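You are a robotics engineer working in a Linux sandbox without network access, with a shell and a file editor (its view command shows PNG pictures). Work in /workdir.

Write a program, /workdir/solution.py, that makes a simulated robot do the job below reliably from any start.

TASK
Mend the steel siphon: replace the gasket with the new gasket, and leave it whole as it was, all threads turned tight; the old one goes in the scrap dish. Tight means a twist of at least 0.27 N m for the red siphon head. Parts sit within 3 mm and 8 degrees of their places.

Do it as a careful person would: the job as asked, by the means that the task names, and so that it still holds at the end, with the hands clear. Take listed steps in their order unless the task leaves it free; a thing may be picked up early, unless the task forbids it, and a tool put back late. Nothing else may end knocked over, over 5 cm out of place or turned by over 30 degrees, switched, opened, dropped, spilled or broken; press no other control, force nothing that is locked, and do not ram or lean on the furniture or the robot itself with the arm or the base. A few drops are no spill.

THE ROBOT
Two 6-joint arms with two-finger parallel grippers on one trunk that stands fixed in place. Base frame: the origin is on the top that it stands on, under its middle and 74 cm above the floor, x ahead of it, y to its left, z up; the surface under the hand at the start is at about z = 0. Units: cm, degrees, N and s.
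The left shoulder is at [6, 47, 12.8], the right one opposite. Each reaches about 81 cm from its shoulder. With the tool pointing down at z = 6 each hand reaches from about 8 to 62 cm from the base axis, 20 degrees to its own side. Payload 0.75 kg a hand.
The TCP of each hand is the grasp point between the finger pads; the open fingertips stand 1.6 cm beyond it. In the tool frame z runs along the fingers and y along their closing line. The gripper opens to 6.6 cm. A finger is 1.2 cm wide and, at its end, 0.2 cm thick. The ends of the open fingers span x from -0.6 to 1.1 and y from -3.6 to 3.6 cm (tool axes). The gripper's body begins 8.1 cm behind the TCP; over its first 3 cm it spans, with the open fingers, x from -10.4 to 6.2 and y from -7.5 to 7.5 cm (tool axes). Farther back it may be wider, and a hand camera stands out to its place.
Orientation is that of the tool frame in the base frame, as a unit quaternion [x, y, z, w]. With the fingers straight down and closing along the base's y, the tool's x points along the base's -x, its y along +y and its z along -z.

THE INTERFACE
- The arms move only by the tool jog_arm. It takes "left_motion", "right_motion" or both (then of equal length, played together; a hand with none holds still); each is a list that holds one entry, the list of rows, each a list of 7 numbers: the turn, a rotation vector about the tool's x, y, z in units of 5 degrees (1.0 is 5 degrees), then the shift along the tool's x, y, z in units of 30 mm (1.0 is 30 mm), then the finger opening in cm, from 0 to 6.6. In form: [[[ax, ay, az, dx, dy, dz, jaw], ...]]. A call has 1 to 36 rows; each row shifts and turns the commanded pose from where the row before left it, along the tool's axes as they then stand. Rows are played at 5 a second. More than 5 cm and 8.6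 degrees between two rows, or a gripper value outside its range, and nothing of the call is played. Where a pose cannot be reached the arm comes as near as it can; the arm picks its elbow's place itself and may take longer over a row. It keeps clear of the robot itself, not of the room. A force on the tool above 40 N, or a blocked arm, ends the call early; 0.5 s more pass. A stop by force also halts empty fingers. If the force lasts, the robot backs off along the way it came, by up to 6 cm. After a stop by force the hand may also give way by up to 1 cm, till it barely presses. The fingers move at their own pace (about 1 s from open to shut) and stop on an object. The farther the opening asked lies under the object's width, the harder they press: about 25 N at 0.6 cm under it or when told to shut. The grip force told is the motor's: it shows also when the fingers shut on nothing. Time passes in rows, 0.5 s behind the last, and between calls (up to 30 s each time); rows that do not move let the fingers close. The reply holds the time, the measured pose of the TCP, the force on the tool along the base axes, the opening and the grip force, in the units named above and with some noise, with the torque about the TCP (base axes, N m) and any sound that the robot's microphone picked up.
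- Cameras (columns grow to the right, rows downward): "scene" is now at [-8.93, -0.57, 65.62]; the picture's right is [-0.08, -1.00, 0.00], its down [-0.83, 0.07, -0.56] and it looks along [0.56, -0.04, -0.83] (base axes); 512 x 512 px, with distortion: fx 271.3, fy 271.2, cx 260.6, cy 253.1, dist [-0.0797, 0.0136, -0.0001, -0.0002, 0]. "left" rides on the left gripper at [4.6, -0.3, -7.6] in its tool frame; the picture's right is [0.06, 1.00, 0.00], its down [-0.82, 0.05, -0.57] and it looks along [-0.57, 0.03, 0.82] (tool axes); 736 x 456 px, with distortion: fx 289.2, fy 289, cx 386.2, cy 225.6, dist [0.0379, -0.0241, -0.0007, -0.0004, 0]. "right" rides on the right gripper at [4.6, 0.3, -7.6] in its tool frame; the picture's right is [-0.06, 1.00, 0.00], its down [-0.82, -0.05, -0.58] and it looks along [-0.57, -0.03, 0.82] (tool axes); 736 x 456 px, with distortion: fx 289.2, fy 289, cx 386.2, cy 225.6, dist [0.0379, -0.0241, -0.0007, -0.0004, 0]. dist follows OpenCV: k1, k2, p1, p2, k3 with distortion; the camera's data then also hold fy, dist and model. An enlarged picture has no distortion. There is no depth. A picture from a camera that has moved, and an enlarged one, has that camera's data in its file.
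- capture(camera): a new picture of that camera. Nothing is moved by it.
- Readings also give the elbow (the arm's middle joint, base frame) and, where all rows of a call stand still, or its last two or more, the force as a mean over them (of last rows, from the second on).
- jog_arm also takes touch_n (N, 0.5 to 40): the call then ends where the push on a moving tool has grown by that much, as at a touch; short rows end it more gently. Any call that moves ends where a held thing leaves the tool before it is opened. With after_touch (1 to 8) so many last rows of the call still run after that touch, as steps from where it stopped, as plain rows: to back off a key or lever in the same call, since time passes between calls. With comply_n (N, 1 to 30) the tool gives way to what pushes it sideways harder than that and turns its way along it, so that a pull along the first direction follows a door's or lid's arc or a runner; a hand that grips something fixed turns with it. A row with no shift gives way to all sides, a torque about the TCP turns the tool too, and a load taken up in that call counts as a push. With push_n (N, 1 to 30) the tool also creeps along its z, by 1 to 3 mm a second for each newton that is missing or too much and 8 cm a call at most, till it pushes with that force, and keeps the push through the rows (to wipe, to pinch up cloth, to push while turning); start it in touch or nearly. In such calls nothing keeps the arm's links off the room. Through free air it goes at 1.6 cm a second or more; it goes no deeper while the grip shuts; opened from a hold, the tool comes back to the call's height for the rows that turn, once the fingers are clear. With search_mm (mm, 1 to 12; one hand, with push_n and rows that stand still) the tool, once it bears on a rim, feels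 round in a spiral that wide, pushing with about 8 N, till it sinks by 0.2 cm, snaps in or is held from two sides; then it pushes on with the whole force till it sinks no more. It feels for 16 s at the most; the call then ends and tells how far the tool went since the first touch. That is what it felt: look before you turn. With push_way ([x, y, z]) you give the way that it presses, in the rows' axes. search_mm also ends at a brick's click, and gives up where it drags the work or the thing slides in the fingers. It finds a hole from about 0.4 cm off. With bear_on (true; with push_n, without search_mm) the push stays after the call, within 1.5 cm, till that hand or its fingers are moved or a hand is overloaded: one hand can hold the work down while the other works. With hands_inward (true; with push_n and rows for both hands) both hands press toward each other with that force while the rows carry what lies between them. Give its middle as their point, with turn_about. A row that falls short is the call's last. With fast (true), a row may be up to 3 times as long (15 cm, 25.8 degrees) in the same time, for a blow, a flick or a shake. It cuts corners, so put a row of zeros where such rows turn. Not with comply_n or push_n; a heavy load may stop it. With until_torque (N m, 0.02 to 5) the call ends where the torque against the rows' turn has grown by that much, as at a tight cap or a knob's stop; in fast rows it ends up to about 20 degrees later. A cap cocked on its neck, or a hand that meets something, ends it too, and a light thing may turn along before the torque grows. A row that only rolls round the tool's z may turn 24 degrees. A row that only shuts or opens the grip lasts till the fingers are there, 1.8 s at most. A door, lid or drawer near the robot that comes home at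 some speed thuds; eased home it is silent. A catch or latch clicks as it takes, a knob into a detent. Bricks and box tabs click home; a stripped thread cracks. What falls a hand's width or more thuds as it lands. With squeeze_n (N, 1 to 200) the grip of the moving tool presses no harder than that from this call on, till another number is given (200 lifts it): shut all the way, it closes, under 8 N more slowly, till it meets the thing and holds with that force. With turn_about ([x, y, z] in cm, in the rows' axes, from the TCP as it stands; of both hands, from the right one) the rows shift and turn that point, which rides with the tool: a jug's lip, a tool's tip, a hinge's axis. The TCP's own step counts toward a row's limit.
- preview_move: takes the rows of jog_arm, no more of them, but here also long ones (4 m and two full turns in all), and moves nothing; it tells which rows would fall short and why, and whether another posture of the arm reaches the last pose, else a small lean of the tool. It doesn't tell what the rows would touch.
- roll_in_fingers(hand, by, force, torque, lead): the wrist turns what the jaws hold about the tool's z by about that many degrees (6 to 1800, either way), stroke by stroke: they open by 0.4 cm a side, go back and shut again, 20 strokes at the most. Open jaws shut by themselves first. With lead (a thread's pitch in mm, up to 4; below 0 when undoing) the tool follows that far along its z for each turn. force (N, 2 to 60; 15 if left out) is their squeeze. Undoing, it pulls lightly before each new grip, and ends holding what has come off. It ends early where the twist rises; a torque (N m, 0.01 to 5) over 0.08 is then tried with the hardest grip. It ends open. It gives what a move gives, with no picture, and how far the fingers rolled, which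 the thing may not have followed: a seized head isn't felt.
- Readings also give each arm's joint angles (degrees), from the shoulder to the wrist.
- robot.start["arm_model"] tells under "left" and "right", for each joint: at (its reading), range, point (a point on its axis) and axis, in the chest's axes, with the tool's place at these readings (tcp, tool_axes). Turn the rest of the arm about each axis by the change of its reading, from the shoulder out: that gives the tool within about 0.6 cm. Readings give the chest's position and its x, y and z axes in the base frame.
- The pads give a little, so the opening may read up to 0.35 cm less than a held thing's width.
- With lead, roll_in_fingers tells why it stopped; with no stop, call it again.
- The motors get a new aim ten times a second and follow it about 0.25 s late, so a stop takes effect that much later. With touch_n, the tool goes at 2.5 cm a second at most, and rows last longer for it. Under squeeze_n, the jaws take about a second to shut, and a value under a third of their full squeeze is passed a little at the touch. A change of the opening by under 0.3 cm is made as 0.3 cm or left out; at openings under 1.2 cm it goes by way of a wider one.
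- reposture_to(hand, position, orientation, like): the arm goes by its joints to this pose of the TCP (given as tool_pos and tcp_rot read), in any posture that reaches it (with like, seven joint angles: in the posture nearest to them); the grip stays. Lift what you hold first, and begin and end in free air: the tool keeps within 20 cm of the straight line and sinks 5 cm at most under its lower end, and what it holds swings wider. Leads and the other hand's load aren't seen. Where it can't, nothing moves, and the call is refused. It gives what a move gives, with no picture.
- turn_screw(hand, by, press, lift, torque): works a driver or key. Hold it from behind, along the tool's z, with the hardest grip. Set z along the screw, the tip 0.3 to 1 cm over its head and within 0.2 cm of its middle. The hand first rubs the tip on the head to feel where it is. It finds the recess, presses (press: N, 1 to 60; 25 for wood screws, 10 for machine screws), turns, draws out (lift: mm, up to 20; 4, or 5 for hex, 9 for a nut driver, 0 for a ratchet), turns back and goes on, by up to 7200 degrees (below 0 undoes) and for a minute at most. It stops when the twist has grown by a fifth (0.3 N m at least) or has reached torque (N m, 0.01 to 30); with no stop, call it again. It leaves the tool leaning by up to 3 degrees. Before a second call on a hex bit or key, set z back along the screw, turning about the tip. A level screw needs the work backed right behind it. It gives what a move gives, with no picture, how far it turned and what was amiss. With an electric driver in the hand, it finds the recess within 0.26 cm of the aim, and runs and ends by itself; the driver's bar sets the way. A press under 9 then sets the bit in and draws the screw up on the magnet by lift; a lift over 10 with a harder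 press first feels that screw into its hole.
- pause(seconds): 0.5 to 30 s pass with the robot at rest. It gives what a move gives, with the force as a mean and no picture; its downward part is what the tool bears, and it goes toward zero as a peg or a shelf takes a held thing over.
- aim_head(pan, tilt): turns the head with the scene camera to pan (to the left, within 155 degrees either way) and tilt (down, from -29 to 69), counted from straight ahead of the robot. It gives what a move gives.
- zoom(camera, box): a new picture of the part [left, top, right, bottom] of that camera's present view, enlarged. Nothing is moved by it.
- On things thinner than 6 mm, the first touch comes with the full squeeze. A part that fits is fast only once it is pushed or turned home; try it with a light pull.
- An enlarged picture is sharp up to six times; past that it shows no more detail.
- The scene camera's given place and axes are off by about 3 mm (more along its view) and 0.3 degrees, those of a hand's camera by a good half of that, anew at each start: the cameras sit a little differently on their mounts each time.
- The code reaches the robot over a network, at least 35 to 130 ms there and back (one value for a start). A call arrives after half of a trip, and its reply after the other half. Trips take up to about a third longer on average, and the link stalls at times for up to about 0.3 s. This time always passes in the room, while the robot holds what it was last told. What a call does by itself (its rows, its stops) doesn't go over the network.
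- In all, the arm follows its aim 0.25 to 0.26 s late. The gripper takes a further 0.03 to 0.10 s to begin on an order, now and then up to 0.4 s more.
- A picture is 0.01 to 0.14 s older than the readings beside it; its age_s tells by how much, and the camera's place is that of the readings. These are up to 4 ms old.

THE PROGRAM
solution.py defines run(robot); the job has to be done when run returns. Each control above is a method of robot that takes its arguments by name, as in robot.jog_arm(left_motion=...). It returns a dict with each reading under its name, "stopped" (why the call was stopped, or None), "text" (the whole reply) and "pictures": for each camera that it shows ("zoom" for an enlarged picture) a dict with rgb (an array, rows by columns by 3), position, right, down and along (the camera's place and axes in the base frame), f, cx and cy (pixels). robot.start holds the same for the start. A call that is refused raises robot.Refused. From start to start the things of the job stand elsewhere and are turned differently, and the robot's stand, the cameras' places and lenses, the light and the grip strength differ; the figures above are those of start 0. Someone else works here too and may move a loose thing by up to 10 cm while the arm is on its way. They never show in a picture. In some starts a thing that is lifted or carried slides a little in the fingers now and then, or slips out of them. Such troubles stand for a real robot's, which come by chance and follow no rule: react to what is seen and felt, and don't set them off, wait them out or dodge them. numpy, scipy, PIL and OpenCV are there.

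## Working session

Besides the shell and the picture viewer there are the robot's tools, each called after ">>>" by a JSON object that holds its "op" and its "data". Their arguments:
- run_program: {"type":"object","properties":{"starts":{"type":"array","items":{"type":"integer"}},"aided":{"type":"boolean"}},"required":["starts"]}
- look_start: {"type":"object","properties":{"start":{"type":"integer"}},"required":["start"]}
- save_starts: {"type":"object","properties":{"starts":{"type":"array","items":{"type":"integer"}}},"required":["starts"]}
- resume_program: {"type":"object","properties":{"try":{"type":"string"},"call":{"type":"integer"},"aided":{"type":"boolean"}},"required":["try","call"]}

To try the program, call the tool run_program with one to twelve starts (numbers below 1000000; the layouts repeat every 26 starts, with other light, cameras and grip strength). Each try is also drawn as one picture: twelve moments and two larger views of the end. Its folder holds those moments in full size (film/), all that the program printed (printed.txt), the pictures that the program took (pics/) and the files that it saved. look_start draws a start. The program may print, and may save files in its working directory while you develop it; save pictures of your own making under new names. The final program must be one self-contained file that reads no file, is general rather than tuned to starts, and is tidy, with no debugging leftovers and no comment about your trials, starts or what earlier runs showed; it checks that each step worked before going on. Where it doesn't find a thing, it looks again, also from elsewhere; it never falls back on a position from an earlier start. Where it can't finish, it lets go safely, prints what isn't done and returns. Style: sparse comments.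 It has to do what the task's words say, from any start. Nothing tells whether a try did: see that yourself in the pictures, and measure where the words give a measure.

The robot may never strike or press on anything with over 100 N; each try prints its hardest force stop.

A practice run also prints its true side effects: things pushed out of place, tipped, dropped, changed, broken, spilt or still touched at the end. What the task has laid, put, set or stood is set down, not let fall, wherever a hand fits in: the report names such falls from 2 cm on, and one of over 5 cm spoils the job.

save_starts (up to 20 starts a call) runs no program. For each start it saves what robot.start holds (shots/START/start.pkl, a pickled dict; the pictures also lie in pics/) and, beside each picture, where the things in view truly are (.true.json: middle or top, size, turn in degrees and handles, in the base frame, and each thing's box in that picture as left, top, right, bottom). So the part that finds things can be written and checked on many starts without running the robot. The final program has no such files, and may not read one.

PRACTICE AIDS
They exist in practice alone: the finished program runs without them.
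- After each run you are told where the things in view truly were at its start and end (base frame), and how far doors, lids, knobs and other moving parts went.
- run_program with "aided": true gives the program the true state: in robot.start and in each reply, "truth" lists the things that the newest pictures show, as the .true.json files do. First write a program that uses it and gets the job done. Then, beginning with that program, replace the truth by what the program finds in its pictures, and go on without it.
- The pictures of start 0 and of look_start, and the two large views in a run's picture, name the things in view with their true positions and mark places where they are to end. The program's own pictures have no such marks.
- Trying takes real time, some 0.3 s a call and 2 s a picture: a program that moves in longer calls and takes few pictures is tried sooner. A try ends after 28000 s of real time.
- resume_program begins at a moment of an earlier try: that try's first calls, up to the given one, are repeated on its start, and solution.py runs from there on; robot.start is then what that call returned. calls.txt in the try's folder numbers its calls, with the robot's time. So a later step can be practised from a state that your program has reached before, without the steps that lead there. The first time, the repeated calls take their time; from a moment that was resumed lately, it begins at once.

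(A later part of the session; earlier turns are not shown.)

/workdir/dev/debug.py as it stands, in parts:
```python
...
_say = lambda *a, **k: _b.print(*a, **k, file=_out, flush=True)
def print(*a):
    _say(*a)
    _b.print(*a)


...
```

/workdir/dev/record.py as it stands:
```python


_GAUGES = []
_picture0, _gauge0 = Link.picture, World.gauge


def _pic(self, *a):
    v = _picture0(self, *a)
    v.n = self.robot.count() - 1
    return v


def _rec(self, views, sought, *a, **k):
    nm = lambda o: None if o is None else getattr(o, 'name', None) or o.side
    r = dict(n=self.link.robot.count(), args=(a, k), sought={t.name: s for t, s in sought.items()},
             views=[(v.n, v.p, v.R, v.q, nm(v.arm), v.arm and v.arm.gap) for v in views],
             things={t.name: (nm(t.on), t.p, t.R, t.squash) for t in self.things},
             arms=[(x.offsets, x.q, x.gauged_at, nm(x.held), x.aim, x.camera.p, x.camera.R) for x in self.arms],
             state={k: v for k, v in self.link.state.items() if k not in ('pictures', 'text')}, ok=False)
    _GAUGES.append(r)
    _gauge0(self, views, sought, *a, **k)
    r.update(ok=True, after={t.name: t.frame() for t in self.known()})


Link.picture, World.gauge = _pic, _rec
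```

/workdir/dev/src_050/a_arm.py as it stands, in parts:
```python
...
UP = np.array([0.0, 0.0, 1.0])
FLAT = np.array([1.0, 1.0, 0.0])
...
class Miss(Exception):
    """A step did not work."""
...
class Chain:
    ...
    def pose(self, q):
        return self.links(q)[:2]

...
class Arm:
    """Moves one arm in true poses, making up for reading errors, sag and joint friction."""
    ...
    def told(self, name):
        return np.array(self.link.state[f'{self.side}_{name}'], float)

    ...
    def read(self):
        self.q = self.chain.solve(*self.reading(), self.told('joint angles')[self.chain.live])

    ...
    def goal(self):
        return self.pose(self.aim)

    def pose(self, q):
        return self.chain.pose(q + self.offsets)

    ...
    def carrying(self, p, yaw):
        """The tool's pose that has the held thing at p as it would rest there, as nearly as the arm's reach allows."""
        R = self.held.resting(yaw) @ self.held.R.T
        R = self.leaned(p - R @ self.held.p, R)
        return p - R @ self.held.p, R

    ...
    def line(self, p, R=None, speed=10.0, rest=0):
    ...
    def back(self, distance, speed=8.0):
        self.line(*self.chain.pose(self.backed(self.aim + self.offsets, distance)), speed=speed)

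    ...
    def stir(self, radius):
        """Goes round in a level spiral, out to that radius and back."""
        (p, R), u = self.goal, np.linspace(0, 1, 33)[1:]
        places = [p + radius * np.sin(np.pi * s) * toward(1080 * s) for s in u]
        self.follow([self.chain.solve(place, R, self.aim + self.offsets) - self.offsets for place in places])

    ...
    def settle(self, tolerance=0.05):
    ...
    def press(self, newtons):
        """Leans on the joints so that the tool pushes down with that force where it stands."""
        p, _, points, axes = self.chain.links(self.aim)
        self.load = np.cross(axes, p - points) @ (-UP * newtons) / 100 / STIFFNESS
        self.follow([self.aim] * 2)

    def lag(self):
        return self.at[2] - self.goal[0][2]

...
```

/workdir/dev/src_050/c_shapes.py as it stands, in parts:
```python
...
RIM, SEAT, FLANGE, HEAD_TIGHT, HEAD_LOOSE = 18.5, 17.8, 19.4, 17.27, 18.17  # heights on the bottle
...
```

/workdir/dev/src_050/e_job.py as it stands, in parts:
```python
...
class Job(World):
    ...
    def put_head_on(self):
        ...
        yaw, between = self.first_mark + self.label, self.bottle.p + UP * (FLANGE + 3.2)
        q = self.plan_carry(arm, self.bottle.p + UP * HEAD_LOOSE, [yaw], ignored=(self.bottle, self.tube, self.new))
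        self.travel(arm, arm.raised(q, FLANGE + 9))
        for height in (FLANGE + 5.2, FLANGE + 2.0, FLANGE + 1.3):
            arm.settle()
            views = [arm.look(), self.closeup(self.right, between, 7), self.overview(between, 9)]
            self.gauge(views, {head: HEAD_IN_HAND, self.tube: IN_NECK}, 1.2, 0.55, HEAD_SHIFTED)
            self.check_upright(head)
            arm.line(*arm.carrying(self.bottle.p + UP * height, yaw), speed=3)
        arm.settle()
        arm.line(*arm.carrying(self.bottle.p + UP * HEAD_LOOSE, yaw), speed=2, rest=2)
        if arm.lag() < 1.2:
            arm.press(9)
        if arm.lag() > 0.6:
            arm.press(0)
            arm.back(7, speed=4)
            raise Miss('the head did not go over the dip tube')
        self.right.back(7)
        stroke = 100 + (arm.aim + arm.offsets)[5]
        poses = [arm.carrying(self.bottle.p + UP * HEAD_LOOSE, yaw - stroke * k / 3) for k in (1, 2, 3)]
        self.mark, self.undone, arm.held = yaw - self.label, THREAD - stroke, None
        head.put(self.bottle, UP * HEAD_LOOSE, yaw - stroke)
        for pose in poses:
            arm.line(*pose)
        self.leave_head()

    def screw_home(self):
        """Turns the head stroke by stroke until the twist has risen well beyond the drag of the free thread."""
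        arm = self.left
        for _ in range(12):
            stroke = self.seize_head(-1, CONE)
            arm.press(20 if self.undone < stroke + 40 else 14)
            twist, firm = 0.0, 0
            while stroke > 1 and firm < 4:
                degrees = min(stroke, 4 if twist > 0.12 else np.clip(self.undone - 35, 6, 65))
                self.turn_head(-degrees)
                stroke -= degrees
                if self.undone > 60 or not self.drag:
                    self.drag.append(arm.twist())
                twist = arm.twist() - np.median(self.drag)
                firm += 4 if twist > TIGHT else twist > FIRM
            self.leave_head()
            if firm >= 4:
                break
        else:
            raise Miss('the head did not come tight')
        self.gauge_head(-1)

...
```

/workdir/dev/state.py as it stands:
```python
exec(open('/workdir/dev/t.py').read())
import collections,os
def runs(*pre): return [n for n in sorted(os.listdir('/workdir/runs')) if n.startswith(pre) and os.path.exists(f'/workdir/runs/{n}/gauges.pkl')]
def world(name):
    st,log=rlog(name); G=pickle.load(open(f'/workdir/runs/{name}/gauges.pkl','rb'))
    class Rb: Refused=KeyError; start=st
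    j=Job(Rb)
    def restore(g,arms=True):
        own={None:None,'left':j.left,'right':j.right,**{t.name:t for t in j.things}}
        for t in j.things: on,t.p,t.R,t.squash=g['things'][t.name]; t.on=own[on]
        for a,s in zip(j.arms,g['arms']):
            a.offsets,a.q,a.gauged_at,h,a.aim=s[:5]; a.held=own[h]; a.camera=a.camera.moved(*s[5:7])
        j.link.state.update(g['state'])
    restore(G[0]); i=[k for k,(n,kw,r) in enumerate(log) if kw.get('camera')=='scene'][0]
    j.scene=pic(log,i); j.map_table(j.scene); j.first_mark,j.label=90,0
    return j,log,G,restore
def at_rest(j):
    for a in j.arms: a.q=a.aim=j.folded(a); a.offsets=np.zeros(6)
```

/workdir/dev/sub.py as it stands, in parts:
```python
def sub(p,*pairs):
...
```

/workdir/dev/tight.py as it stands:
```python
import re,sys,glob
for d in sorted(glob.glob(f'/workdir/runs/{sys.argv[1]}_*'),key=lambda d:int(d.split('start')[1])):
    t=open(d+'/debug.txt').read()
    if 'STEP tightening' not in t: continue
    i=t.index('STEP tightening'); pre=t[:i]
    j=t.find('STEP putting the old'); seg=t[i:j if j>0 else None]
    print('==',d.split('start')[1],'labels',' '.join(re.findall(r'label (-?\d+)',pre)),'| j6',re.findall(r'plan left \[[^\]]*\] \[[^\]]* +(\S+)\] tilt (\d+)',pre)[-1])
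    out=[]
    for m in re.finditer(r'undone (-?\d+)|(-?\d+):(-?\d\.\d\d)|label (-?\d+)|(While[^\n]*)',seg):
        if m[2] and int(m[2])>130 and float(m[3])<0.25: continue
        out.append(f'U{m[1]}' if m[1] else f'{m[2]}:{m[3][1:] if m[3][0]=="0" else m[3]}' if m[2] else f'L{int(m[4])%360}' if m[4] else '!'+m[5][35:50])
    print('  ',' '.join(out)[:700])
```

```bash
cd /workdir && cp dev/final_046.py solution.py && export OMP_NUM_THREADS=1 && grep -c "did not go over" runs/0[345]*/printed.txt | grep -v ':0'; for s in 142 145; do echo "== $s"; sed -n '/STEP putting the head on/,/STEP tight/p' runs/050_start$s/debug.txt | grep -v "noplan" | sed 's/bottle\[[^]]*\] //' | cut -c1-200; done; python3 dev/tight.py 050 | cut -c1-200
```

```text
runs/034_start39/printed.txt:1
runs/045_start102/printed.txt:1
runs/050_start142/printed.txt:1
runs/050_start145/printed.txt:2
== 142
396 STEP putting the head on 538 22:11:23
label -176 411 gauge 0.95 head[-.08 .02 0 0 0 3.67] left[.19 -.44 .39 .23 -.35 .87]
417 gauge 0.99 head[.04 -.02 0 0 0 .15] left[.02 0 .05 -.10 -.07 .04]
423 shut head 5.11 32.9 err [-.07 -.13 -.07] [-.08 -.01 -.03]
436 gauge 0.85 left[-.09 -.14 .50 -.42 .54 2.74] right[-.11 -.07 .07 .46 -.17 .35] head[.18 -.02 -.09 .55 -.21 -.06] dip[0 .03 -.05 0 0 0]
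444 gauge 0.87 left[.01 0 .03 -.06 .05 .16] right[-.04 0 .04 .12 -.01 .14] head[.01 0 0 -.04 .04 .01] dip[0 .01 -.01 0 0 0]
452 gauge 0.8 left[-.09 -.04 -.05 .35 .04 .45] right[.01 -.01 .02 -.05 -.12 -.20] head[-.02 -.02 .01 .19 -.06 -.12] dip[0 .01 .04 0 0 0]
While putting the head on: the head did not go over the dip tube.
470 STEP putting the head on 628 22:13:39
471 plan left [-3.05 22.31  2.67] [111.  -3. 136.  -1.  48.   6.] tilt 1 0.1s
479 gauge* 0.9 left[-.09 -.03 -.02 .04 -.15 1.65] head[.20 .05 -.04 -.62 5.90 .46]
label -176 509 gauge 0.97 head[0 -.08 0 0 0 -.91] left[.06 -.06 -.10 .02 .12 -1.00]
512 gauge 0.97 head[-.05 -.09 0 0 0 -.07] left[0 0 .01 -.02 -.13 -.08]
518 shut head 5.11 32.6 err [.01 .04 0] [.02 .08 0]
532 gauge 0.83 left[.06 .18 .19 -.20 -.06 -.04] right[-.32 -.07 .52 .67 -.34 -.48] head[.09 -.05 -.10 .62 -.29 .22] dip[-.01 -.01 -.03 0 0 0]
540 gauge 0.82 left[.01 -.04 -.04 -.03 .03 -.13] right[0 .01 .01 .04 .01 .09] head[-.01 -.01 0 .06 -.03 -.01] dip[0 0 0 0 0 0]
548 gauge* 0.77 left[-.09 -.05 -.07 .51 .11 -.15] right[.01 -.04 -.02 -.10 -.14 -.14] head[.02 .01 .01 .06 .22 -.26] dip[-.01 -.01 -.01 0 0 0]
561 STEP tightening the head 764 22:17:23
== 145
399 STEP putting the head on 530 22:12:20
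label -180 413 gauge 0.95 head[-.01 .13 0 0 0 1.24] left[.05 -.39 .13 .03 .02 .04]
417 gauge 0.95 head[.03 0 0 0 0 0] left[.01 .01 .03 -.05 -.12 -.04]
423 shut head 5.13 32.4 err [.01 -.09 .04] [.03 -.01 .02]
437 gauge 0.87 left[-.05 .15 .12 -.40 -.08 2.27] right[-.04 .06 .16 .69 -.17 -.14] head[.02 -.03 -.11 .29 -.59 .32] dip[.01 .04 -.04 0 0 0]
445 gauge 0.87 left[-.01 .02 .01 .03 .05 .26] right[0 .02 .04 .10 -.01 -.06] head[0 0 0 .01 -.02 .02] dip[0 .03 -.02 0 0 0]
450 gauge* 0.78 left[-.03 .03 -.09 .30 .11 -.03] right[.04 .04 .03 .06 -.03 -.09] head[-.01 0 0 -.05 -.01 .08] dip[-.02 .02 .02 0 0 0]
While putting the head on: the head did not go over the dip tube.
468 STEP putting the head on 643 22:16:02
469 plan left [13.51 23.94  2.71] [ 72.  -6. 140.  -1.  47. -17.] tilt 1 0.1s
476 gauge* 0.88 left[.01 .18 -.26 .42 0 -2.20] head[.29 .04 -.09 .24 8.85 .01]
label -180 508 gauge 0.93 head[.08 -.07 0 0 0 -.29] left[0 -.15 -.03 -.09 -.01 -.04]
510 gauge 0.96 head[.04 -.03 0 0 0 -.01] left[0 -.06 -.01 -.01 0 -.06]
516 shut head 5.13 32.5 err [.04 -.07 .01] [.10 -.08 .02]
530 gauge 0.87 left[-.08 .18 .18 -.58 .03 2.09] right[-.02 -.09 .29 .37 .17 -.30] head[.01 -.03 -.14 .16 -.60 -.74] dip[.02 -.03 -.05 0 0 0]
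536 gauge 0.9 left[-.01 -.01 0 .02 .06 .24] right[0 -.01 0 .03 -.01 .04] head[0 -.01 -.01 -.01 -.07 .13] dip[0 0 0 0 0 0]
543 gauge* 0.76 left[.01 0 -.10 .30 0 -.35] right[.04 .01 -.02 -.01 .03 -.04] head[0 0 .01 0 .08 -.01] dip[-.02 .02 .04 0 0 0]
While putting the head on: the head did not go over the dip tube.
561 STEP putting the head on 788 22:19:31
562 plan left [-0.02 19.38  2.68] [103.   0. 132.  -1.  48.  -2.] tilt 1 0.1s
570 gauge 0.84 left[-.03 0 .02 -.19 .12 0] head[-.01 0 .02 -.12 .25 .32]
label -181 600 gauge 0.95 head[.11 -.04 0 0 0 -.86] left[.07 -.06 -.17 .23 .08 -1.21]
602 gauge 0.96 head[-.01 0 0 0 0 -.21] left[.01 .01 0 .06 .13 -.16]
608 shut head 5.13 33.7 err [-.06 .07 -.08] [-.04 .01 .05]
622 gauge 0.88 left[-.21 .16 .18 -.28 -.21 2.92] right[.07 .10 .07 .38 .17 -.11] head[-.08 -.03 -.14 .31 .03 .12] dip[-.01 -.03 -.04 0 0 0]
630 gauge 0.9 left[-.01 -.02 0 -.04 .12 .03] right[-.01 -.03 0 .03 .01 .12] head[-.05 -.03 -.01 .17 -.35 .12] dip[0 0 .01 0 0 0]
636 gauge* 0.73 left[0 -.01 -.09 .31 .02 -.28] right[.04 .01 0 -.02 .01 -.03] head[.02 .02 .03 .01 .31 -.30] dip[0 .01 .02 0 0 0]
650 STEP tightening the head 925 22:22:46
== 121 labels -182 -182 -181 -181 -181 -180 -180 -179 -162 | j6 ('-7.', '0')
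   L197 U985 L197 U804 L198 U623 L197 U445 L196 U265 85:.14 L197 U85 35:.19 29:.20 23:.30 19:.37 15:.42 11:.49 7:.61 3:.63 -1:.68 L196 U0
== 142 labels -180 -180 -180 -180 -180 -180 -181 -181 -176 -176 | j6 ('6.', '1')
   L183 U992 L184 U814 L184 U635 L184 U454 L183 U275 95:.13 L183 U95 35:.18 29:.17 23:.25 17:.34 13:.40 9:.48 5:.55 1:.62 -3:.65 L181 U-1
== 143 labels -181 -180 -181 -180 -180 -180 -180 -180 -174 | j6 ('-3.', '0')
   L186 U1006 L185 U828 L185 U648 L185 U469 L185 U288 108:.16 L185 U108 43:.11 35:.13 29:.13 23:.22 17:.32 13:.39 9:.46 5:.53 1:.45 -3:.51 L184 U8 L184 U8 2:.46 -2:.22 -8:.59 -12:.57 -16:.77 L183 U-1
== 144 labels -180 -180 -180 -180 -180 -176 -176 -175 -173 | j6 ('-5.', '0')
   L188 U993 L187 U813 L187 U634 L187 U454 L186 U274 94:.12 L186 U94 35:.17 29:.18 23:.18 17:.34 13:.39 9:.52 5:.61 1:.66 L186 U2
== 145 labels -181 -181 -181 -181 -180 -181 -181 -181 -180 -180 -181 | j6 ('-2.', '1')
   L181 U1004 L181 U825 L181 U646 L180 U466 L180 U287 107:.15 L180 U106 41:.16 35:.20 29:.22 23:.21 17:.32 13:.39 9:.46 5:.57 1:.62 -3:.65 -7:.68 L178 U-4
== 146 labels -182 -180 -180 -179 -180 -179 -179 -179 -179 | j6 ('2.', '0')
   L181 U1005 L181 U826 L181 U646 L179 U468 L176 U291 111:.14 L175 U111 46:.15 35:.20 29:.15 23:.23 17:.33 13:.43 9:.50 5:.54 1:.66 L175 U0
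== 147 labels -182 -182 -181 -181 -179 -178 -179 -179 -176 | j6 ('-7.', '0')
   L184 U993 L184 U817 L184 U637 L183 U457 L184 U276 96:.14 L184 U96 35:.16 29:.16 23:.25 17:.31 13:.44 9:.48 5:.54 1:.27 -5:.61 -9:.64 L182 U4
== 148 labels 180 180 180 180 180 181 181 181 178 | j6 ('-3.', '0')
   L177 U1001 L177 U821 L175 U643 L176 U463 L175 U283 103:.15 L174 U104 39:.14 33:.15 27:.15 21:.15 15:.26 9:.38 5:.45 1:.50 -3:.54 -7:.36 -11:.59 L173 U-0
== 149 labels -180 -180 -179 -180 -180 -180 -179 -180 -176 | j6 ('-0.', '0')
   L183 U1009 L183 U826 L183 U646 L182 U467 L182 U287 107:.15 L181 U108 43:.17 35:.14 29:.14 23:.14 17:.22 11:.36 7:.37 3:.44 -1:.39 -5:.39 -9:.50 -13:.54 -17:.63 L178 U-2
== 150 labels -181 -180 -179 -178 -179 -178 -177 -178 -176 | j6 ('-7.', '0')
   L185 U992 L185 U816 L184 U637 L184 U458 L184 U277 97:.16 L185 U96 35:.18 29:.15 23:.18 17:.30 13:.35 9:.42 5:.47 1:.36 -3:.52 -7:.59 -11:.63 L182 U3
== 151 labels -181 -180 -179 -178 -178 -178 -174 -174 -173 | j6 ('4.', '0')
   L187 U999 L187 U818 L187 U639 L185 U461 L183 U283 103:.11 L183 U103 38:.17 32:.16 26:.13 20:.27 16:.32 12:.44 8:.50 4:.57 -0:.63 L182 U1
== 152 labels -180 -180 -181 -181 -181 -180 -179 -180 -180 | j6 ('5.', '0')
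   L180 U1006 L181 U825 L181 U645 L182 U464 L182 U285 104:.13 L181 U104 39:.16 33:.15 27:.14 21:.25 15:.34 11:.45 7:.54 3:.59 -1:.63 L180 U1
```

```bash
cd /workdir && export OMP_NUM_THREADS=1 && cat > dev/fitdata.py <<'E'
exec(open('/workdir/dev/state.py').read())
for name in runs(*sys.argv[1:]):
    j,log,G,restore=world(name)
    gs=[g for g in G if set(g['sought'])=={'head','dip tube'} and g['ok']]
    for g in gs[2::3]:
        h,t=g['after']['head'],g['after']['dip tube']; b=g['after']['bottle'][0]
        restore(g); z0=h[0][2]-j.left.chain.pose(j.left.q)[0][2]; xy0=h[0]-j.left.chain.pose(j.left.q)[0]
        out=[]
        for k in range(g['n'],g['n']+9):
            n,kw,r=log[k]
            if 'left_motion' in kw:
                p=np.array(r['left_tool_pos'])+xy0-b
                out.append(f"{len(kw['left_motion'][0])}:{p[0]:.2f},{p[1]:.2f},{p[2]:.2f}|{r['left_ft_force'][2]:.0f}")
            else: break
        print(name[:3],name[9:],'tube',(t[0]-b)[:2],'tilt',np.degrees(h[1][:2,2]).round(1),'z',round(h[0][2],2),' '.join(out[-3:]))
E
python3 dev/fitdata.py 050 043 | cut -c1-190
python3 - <<'E'
import cv2,numpy as np
fs=['runs/050_start142/g0452.jpg','runs/050_start145/g0450.jpg','runs/050_start145/g0636.jpg']
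cv2.imwrite('/tmp/a.png',np.vstack([cv2.imread(f)[:,736:] for f in fs]))
E
```

```text
043 102 tube [-0.   0.1] tilt [-0.2 -0.2] z 21.3 1:-0.02,-0.05,20.58|-0 10:-0.07,0.03,19.30|14 2:-0.18,0.13,17.88|9
043 107 tube [-0.06 -0.02] tilt [0.7 0.2] z 21.31 1:-0.05,-0.08,20.68|-0 10:-0.03,0.03,18.47|3 2:0.07,0.04,18.22|11
043 108 tube [-0.08 -0.05] tilt [0.4 0.5] z 21.41 1:-0.12,-0.01,20.57|-6 10:-0.10,0.02,18.52|0 2:0.01,0.06,18.07|11
043 109 tube [0.03 0.05] tilt [ 0.4 -0.1] z 21.41 1:0.02,-0.01,20.71|-5 10:0.09,-0.03,18.32|7 2:0.12,0.07,18.01|15
043 110 tube [0.06 0.09] tilt [0.1 0. ] z 21.36 1:0.01,0.01,20.66|-4 10:0.14,-0.02,18.24|3 2:0.14,0.02,18.09|8
043 111 tube [-0.05  0.12] tilt [ 0.2 -0. ] z 21.4 1:0.05,0.02,20.62|-4 10:0.06,0.01,18.22|4 2:0.11,0.04,18.21|12
043 112 tube [0.03 0.09] tilt [ 0.4 -0.1] z 21.28 1:0.05,0.01,20.59|-2 10:-0.07,-0.07,18.30|2 2:-0.07,-0.10,18.15|9
043 113 tube [0.02 0.04] tilt [-0. -0.] z 21.37 1:0.02,0.04,20.62|-6 10:-0.05,0.09,19.21|10 2:-0.08,0.17,18.12|8
043 114 tube [0.08 0.04] tilt [-0.3  0.4] z 21.36 1:0.04,-0.01,20.73|-4 10:0.08,0.03,18.65|4 2:0.08,0.17,18.13|4
043 115 tube [-0.02  0.11] tilt [ 0.1 -0.1] z 21.26 1:0.07,-0.08,20.57|-1 10:0.09,-0.09,18.23|3 2:0.12,-0.06,18.14|6
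043 116 tube [-0.    0.06] tilt [0.3 0.7] z 21.47 1:-0.15,-0.11,20.66|-6 10:-0.10,0.03,18.93|3 2:-0.06,0.09,18.18|6
043 117 tube [-0.04  0.06] tilt [0.1 0.2] z 21.3 1:0.02,-0.04,20.70|2 10:0.01,0.04,18.31|-2 2:0.03,0.09,18.11|9
050 121 tube [-0.03  0.01] tilt [-0.4  0. ] z 21.36 1:0.01,-0.02,20.69|-6 10:-0.02,-0.08,18.39|5 2:-0.10,-0.01,18.07|15
050 142 tube [0.02 0.07] tilt [ 0.4 -0. ] z 21.33 2:-0.23,-0.09,20.17|12 11:-0.19,-0.12,25.29|-8 4:-0.18,0.02,28.32|-9
050 142 tube [0.01 0.06] tilt [ 0.6 -0. ] z 21.51 1:-0.05,-0.01,20.71|2 10:-0.01,0.14,18.43|2 2:-0.02,0.20,18.26|6
050 143 tube [0.06 0.06] tilt [-0.4  0.1] z 21.48 1:0.00,0.01,20.66|-6 10:0.07,0.13,18.56|3 2:0.05,0.18,18.18|11
050 144 tube [-0.08  0.05] tilt [0.8 0. ] z 21.36 1:0.00,0.02,20.69|-5 10:-0.03,-0.02,18.13|4 2:0.03,-0.01,18.11|10
050 145 tube [0.  0.1] tilt [0.2 0.2] z 21.37 2:-0.16,-0.03,19.46|9 11:-0.05,-0.23,25.02|-7 4:-0.02,-0.25,28.20|-8
050 145 tube [0.01 0.09] tilt [ 0.2 -0.1] z 21.36 2:-0.12,0.15,19.37|11 11:0.10,-0.08,24.97|-6 4:0.04,-0.00,28.22|-8
050 145 tube [-0.    0.06] tilt [ 0.3 -0.1] z 21.49 1:0.04,0.09,20.76|-5 10:-0.14,0.14,19.32|11 2:-0.23,0.19,18.15|9
050 146 tube [0.05 0.01] tilt [ 0.3 -0.2] z 21.35 1:-0.02,0.05,20.55|1 10:-0.04,0.07,18.44|2 2:-0.03,0.14,18.20|10
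050 147 tube [-0.08  0.07] tilt [0.5 0.2] z 21.44 1:-0.05,-0.01,20.74|-4 10:0.04,0.00,18.27|6 2:0.10,0.02,18.25|15
050 148 tube [-0.07  0.15] tilt [-0.  -0.2] z 21.27 1:-0.04,-0.02,20.69|-5 10:-0.13,0.09,19.12|9 2:-0.18,0.14,18.26|9
050 149 tube [-0.04  0.03] tilt [-0.9  0.4] z 21.42 1:0.12,0.02,20.62|-4 10:0.06,0.10,19.16|9 2:-0.05,0.18,18.11|5
050 150 tube [-0.01  0.05] tilt [0.2 0.1] z 21.43 1:0.01,-0.02,20.58|-6 10:0.16,0.01,18.27|1 2:0.16,0.04,18.11|11
050 151 tube [0.02 0.08] tilt [0.2 0.2] z 21.59 1:-0.09,-0.14,20.59|-6 10:0.07,-0.11,18.16|2 2:0.07,-0.10,18.15|8
050 152 tube [0.11 0.04] tilt [ 0.5 -0.1] z 21.24 1:-0.18,-0.07,20.66|-3 10:-0.04,-0.01,19.28|10 2:-0.08,0.05,18.34|7
```

View /tmp/a.png

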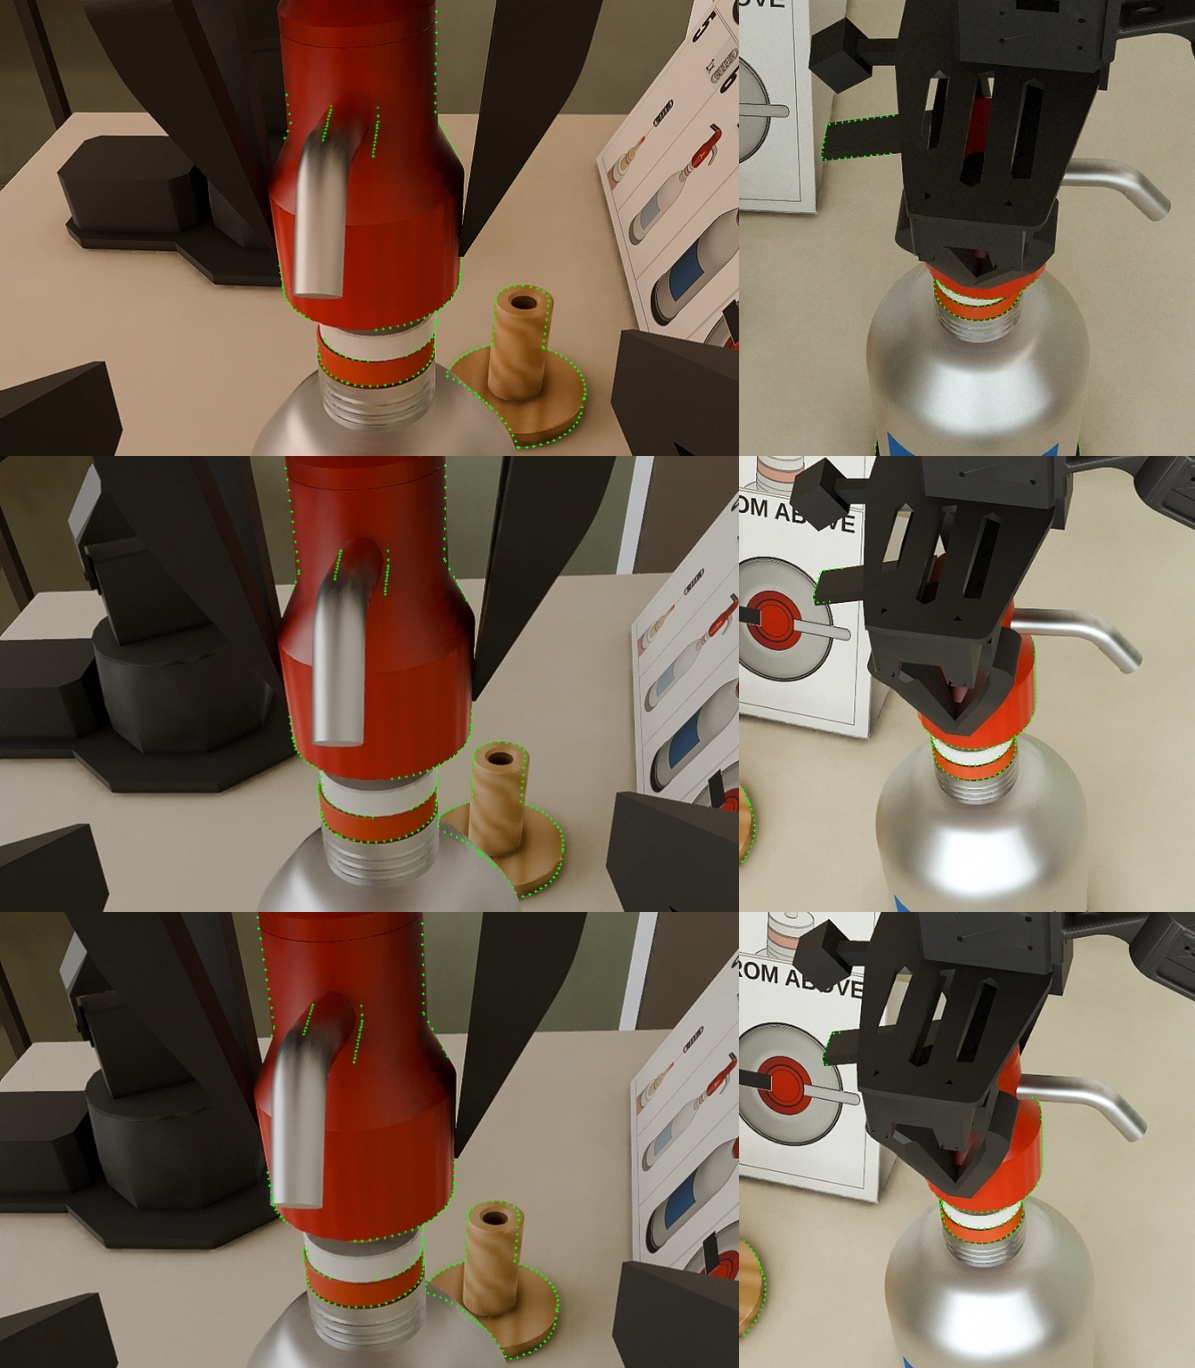

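```bash
cd /workdir && export OMP_NUM_THREADS=1 && python3 - <<'E'
import sys; sys.path.insert(0,'dev')
from sub import sub
sub('src/e_job.py',
(('''            arm.line(*arm.carrying(self.bottle.p + UP * height, yaw), speed=3)
        arm.settle()
        arm.line(*arm.carrying(self.bottle.p + UP * HEAD_LOOSE''','''        self.right.back(7)'''),'''            arm.line(*arm.carrying(self.tube.at * FLAT + UP * height, yaw), speed=3)
        arm.settle()
        self.sink_head(yaw)
'''),
('''    def screw_home(self):''','''    def sink_head(self, yaw):
        """Feels the head's way past the edges of the tube's flange and of the gasket, and presses it on the thread."""
        arm, axis = self.left, self.tube.at * FLAT
        for height in (FLANGE + 0.3, FLANGE - 0.6):
            arm.line(*arm.carrying(axis + UP * height, yaw), speed=2, rest=2)
            if arm.lag() > 0.25:
                arm.stir(0.3)
        arm.line(*arm.carrying(axis + UP * HEAD_LOOSE, yaw), speed=2, rest=2)
        if arm.lag() < 1.4:
            arm.press(9)
        if arm.lag() > 0.6:
            arm.press(0)
            arm.back(7, speed=4)
            raise Miss('the head did not go over the dip tube')

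    def screw_home(self):'''))
E
sed -n '/def put_head_on/,/def screw_home/p' src/e_job.py
cat >> dev/debug.py <<'E'
_stir, _sh = Arm.stir, Job.sink_head


def _sti(self, r):
    a = self.lag()
    _stir(self, r)
    _say(f'stir[{r} z{self.goal[0][2]:.1f} {a:.2f}>{self.lag():.2f}]', end=' ')


def _sinkh(self, yaw):
    try:
        _sh(self, yaw)
    finally:
        _say('sunk', self.head.at - self.bottle.p, self.left.told('ft_force'))


Arm.stir, Job.sink_head = _sti, _sinkh
E
sed -n '/STEP taking the old/,/STEP fitting/p' runs/050_start149/debug.txt | sed 's/bottle\[[^]]*\] //' | cut -c1-220
```

```text
    def put_head_on(self):
        """The thread takes where the head is set down, so it is set down turned as it stood when tight."""
        arm, head = self.left, self.head
        if head.p is None:
            self.retrieve(head, HEAD_LOOSE)
            self.mark, self.undone = head.yaw - self.label, THREAD
        if head.on is self.bottle:
            return
        for holder in self.arms:
            if holder.held:
                # A grasp that has failed once is taken anew at a freer place.
                self.park(holder, [arm])
                self.rest(holder)
        self.go(self.right, self.folded(self.right, True))
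        self.locate(self.bottle)
        self.label = self.label_heading()
        self.pick(arm, head)
        if head.at[1] < self.bottle.p[1] + 5:
            self.rest(arm)  # makes way for the right hand, whose camera watches the fit
        self.go_level(*self.level_pose(15, 23.5))
        yaw, between = self.first_mark + self.label, self.bottle.p + UP * (FLANGE + 3.2)
        q = self.plan_carry(arm, self.bottle.p + UP * HEAD_LOOSE, [yaw], ignored=(self.bottle, self.tube, self.new))
        self.travel(arm, arm.raised(q, FLANGE + 9))
        for height in (FLANGE + 5.2, FLANGE + 2.0, FLANGE + 1.3):
            arm.settle()
            views = [arm.look(), self.closeup(self.right, between, 7), self.overview(between, 9)]
            self.gauge(views, {head: HEAD_IN_HAND, self.tube: IN_NECK}, 1.2, 0.55, HEAD_SHIFTED)
            self.check_upright(head)
            arm.line(*arm.carrying(self.tube.at * FLAT + UP * height, yaw), speed=3)
        arm.settle()
        self.sink_head(yaw)
        self.right.back(7)
        stroke = 100 + (arm.aim + arm.offsets)[5]
        poses = [arm.carrying(self.bottle.p + UP * HEAD_LOOSE, yaw - stroke * k / 3) for k in (1, 2, 3)]
        self.mark, self.undone, arm.held = yaw - self.label, THREAD - stroke, None
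        head.put(self.bottle, UP * HEAD_LOOSE, yaw - stroke)
        for pose in poses:
            arm.line(*pose)
        self.leave_head()

    def sink_head(self, yaw):
        """Feels the head's way past the edges of the tube's flange and of the gasket, and presses it on the thread."""
        arm, axis = self.left, self.tube.at * FLAT
        for height in (FLANGE + 0.3, FLANGE - 0.6):
            arm.line(*arm.carrying(axis + UP * height, yaw), speed=2, rest=2)
            if arm.lag() > 0.25:
                arm.stir(0.3)
        arm.line(*arm.carrying(axis + UP * HEAD_LOOSE, yaw), speed=2, rest=2)
        if arm.lag() < 1.4:
            arm.press(9)
        if arm.lag() > 0.6:
            arm.press(0)
            arm.back(7, speed=4)
            raise Miss('the head did not go over the dip tube')

    def screw_home(self):
227 STEP taking the old gasket out 322 22:00:22
229 neck empty False
229 plan left [29.93  5.   19.98] [60. 26. 59. -0. 95.  0.] tilt 0 0.1s
238 gauge 0.78 left[-.09 .44 .25 .16 -.92 .17] old[0 -.01 .04 0 0 0]
242 gauge 0.71 left[-.01 -.01 -.01 .07 .03 .07] old[-.01 0 -.01 0 0 0]
g[3.11 z20.09] g[3.08 z20.09] 249 shut old gasket 3.08 15.8 err [-.02 -.06 .07] [-.02 -.06 .07]
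w[-4 0.09] w[-4 0.12] w[-6 0.18] w[-1 0.20] w[-2 0.25] w[-7 0.37] w[-1 0.38] w[0 0.42] w[-2 0.52] w[0 0.87] w[1 1.56] 276 plan left [13.6   4.15  2.27] [80. 24. 97.  0. 59.  5.] tilt 0 0.1s
276 noplan right [13.83  4.5   2.35]
276 plan left [13.14  9.09  2.27] [  79.   17.  109.   -0.   54. -116.] tilt 0 0.1s
276 noplan right [13.83  9.    2.35]
276 noplan left [18.37  3.01  2.27]
276 plan left [9.37 7.51 2.27] [ 85.  18. 107.  -0.  55.  85.] tilt 0 0.1s
276 noplan right [9.33 7.5  2.35]
276 noplan left [18.37  9.01  2.27]
276 noplan left [10.87  1.51  2.27]
276 noplan left [30.26 -8.74  2.27]
276 plan left [13.13 13.49  2.27] [  78.   10.  119.    0.   51. -102.] tilt 0 0.1s
276 noplan right [13.83 13.5   2.35]
276 noplan left [25.87 -5.99  2.27]
276 noplan left [34.57 -9.91  2.23]
276 noplan left [  1.88 -13.26   2.26]
276 plan left [ 29.81 -13.12   2.26] [68. 56. 41.  0. 64. -7.] tilt 20 0.1s
276 plan right [ 30.29 -13.34   2.35] [ 54.  21. 102.   0.  57.  24.] tilt 0 0.3s
284 gauge* 0.89 left[.10 -.08 -.08 .23 -.10 -.58] old[.08 .02 .32 -.84 -5.65 0]
While taking the old gasket out: the old gasket has swung in the fingers.
288 STEP taking the old gasket out 417 22:05:17
289 plan left [13.17  5.38  2.53] [ 81.  25.  95.  -3.  65. -37.] tilt 6 0.1s
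289 noplan right [13.83  6.    2.35]
289 plan left [13.87  9.91  2.53] [ 77.  18. 107.   3.  60.  15.] tilt 6 0.1s
289 noplan right [13.83 10.5   2.35]
289 plan left [16.17  2.38  2.53] [ 78.  31.  85.  -3.  69. -40.] tilt 6 0.1s
289 noplan right [16.83  3.    2.35]
289 plan left [17.32  9.16  2.53] [  76.   17.  109.   -7.   53. -115.] tilt 6 0.1s
289 noplan right [18.33  9.    2.35]
289 plan left [9.7  7.52 2.53] [ 82.  18. 107.   7.  55.  78.] tilt 6 0.1s
289 noplan right [9.33 7.5  2.35]
289 plan left [12.48  2.01  2.53] [ 80.  25.  95.   5.  56. 122.] tilt 6 0.1s
289 noplan right [12.33  1.5   2.35]
289 noplan left [27.7  -5.98  2.53]
289 plan left [12.82 15.16  2.53] [  81.    6.  124.   -7.   48. -109.] tilt 6 0.1s
289 noplan right [13.83 15.    2.35]
289 plan left [  3.22 -12.29   2.6 ] [92. 56. 38.  3. 83. 16.] tilt 4 0.1s
289 plan right [  3.09 -11.68   2.35] [ 95.  12. 117.   0.  52.  20.] tilt 0 0.1s
297 gauge 0.88 left[.09 -.32 .06 -.42 1.37 -.33] old[-.03 .01 .01 .64 -1.08 0]
308 STEP fitting the new gasket 443 22:06:37
```

```bash
cd /workdir; ls; ls dev; wc -l src/*; md5sum solution.py dev/final_046.py; cat mk.sh
```

```text
__pycache__
build.sh
dev
last.sh
mk.sh
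mkstage.sh
mont.py
pics
runs
shots
solution.py
src
start0
base.py
clean_tight.py
debug.py
drift.py
e1.py
e2.py
e3.py
e4.py
e5.py
e6.py
e7.py
e8.py
e9.py
ecc.py
exp_tube.py
extract.py
fallen_mc.py
final_035.py
final_042.py
final_046.py
fitdata.py
fuzz.sh
g.py
geo1.py
harness.py
holes.py
holes2.py
mc.py
mock.py
mocks.sh
moved.py
movetest.py
neck.py
pinch.py
plantest.py
record.py
shapes.py
sight.py
slides.py
spot_all.py
spot_old.py
src_035
src_037
src_039
src_042
src_043
src_045pre
src_046
src_050
stage.py
state.py
sub.py
t.py
tidy.py
tight.py
tools.py
touch.py
upright.py
vis.py
vis_old.py
  400 src/a_arm.py
  359 src/b_vis.py
  100 src/c_shapes.py
  312 src/d_world.py
  679 src/e_job.py
 1850 total
1971ab2d2ee352cad27ce95ef49815c7  solution.py
1971ab2d2ee352cad27ce95ef49815c7  dev/final_046.py
cd /workdir; cat src/[a-z]_*.py > solution.py
if [ "$1" = final ]; then python3 -m py_compile solution.py && echo built final; exit; fi
cat dev/debug.py dev/record.py >> solution.py
if [ -n "$1" ]; then echo "RESUME=('$1',$2)" >> solution.py; else echo "RESUME=None" >> solution.py; fi
cat dev/harness.py >> solution.py; python3 -m py_compile solution.py && echo built
```

```bash
cd /workdir; diff -r dev/src_050 src
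```

```text
diff -r dev/src_050/e_job.py src/e_job.py
377c377
<             arm.line(*arm.carrying(self.bottle.p + UP * height, yaw), speed=3)
---
>             arm.line(*arm.carrying(self.tube.at * FLAT + UP * height, yaw), speed=3)
379,385c379
<         arm.line(*arm.carrying(self.bottle.p + UP * HEAD_LOOSE, yaw), speed=2, rest=2)
<         if arm.lag() < 1.2:
<             arm.press(9)
<         if arm.lag() > 0.6:
<             arm.press(0)
<             arm.back(7, speed=4)
<             raise Miss('the head did not go over the dip tube')
---
>         self.sink_head(yaw)
393a388,402
> 
>     def sink_head(self, yaw):
>         """Feels the head's way past the edges of the tube's flange and of the gasket, and presses it on the thread."""
>         arm, axis = self.left, self.tube.at * FLAT
>         for height in (FLANGE + 0.3, FLANGE - 0.6):
>             arm.line(*arm.carrying(axis + UP * height, yaw), speed=2, rest=2)
>             if arm.lag() > 0.25:
>                 arm.stir(0.3)
>         arm.line(*arm.carrying(axis + UP * HEAD_LOOSE, yaw), speed=2, rest=2)
>         if arm.lag() < 1.4:
>             arm.press(9)
>         if arm.lag() > 0.6:
>             arm.press(0)
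>             arm.back(7, speed=4)
>             raise Miss('the head did not go over the dip tube')
```

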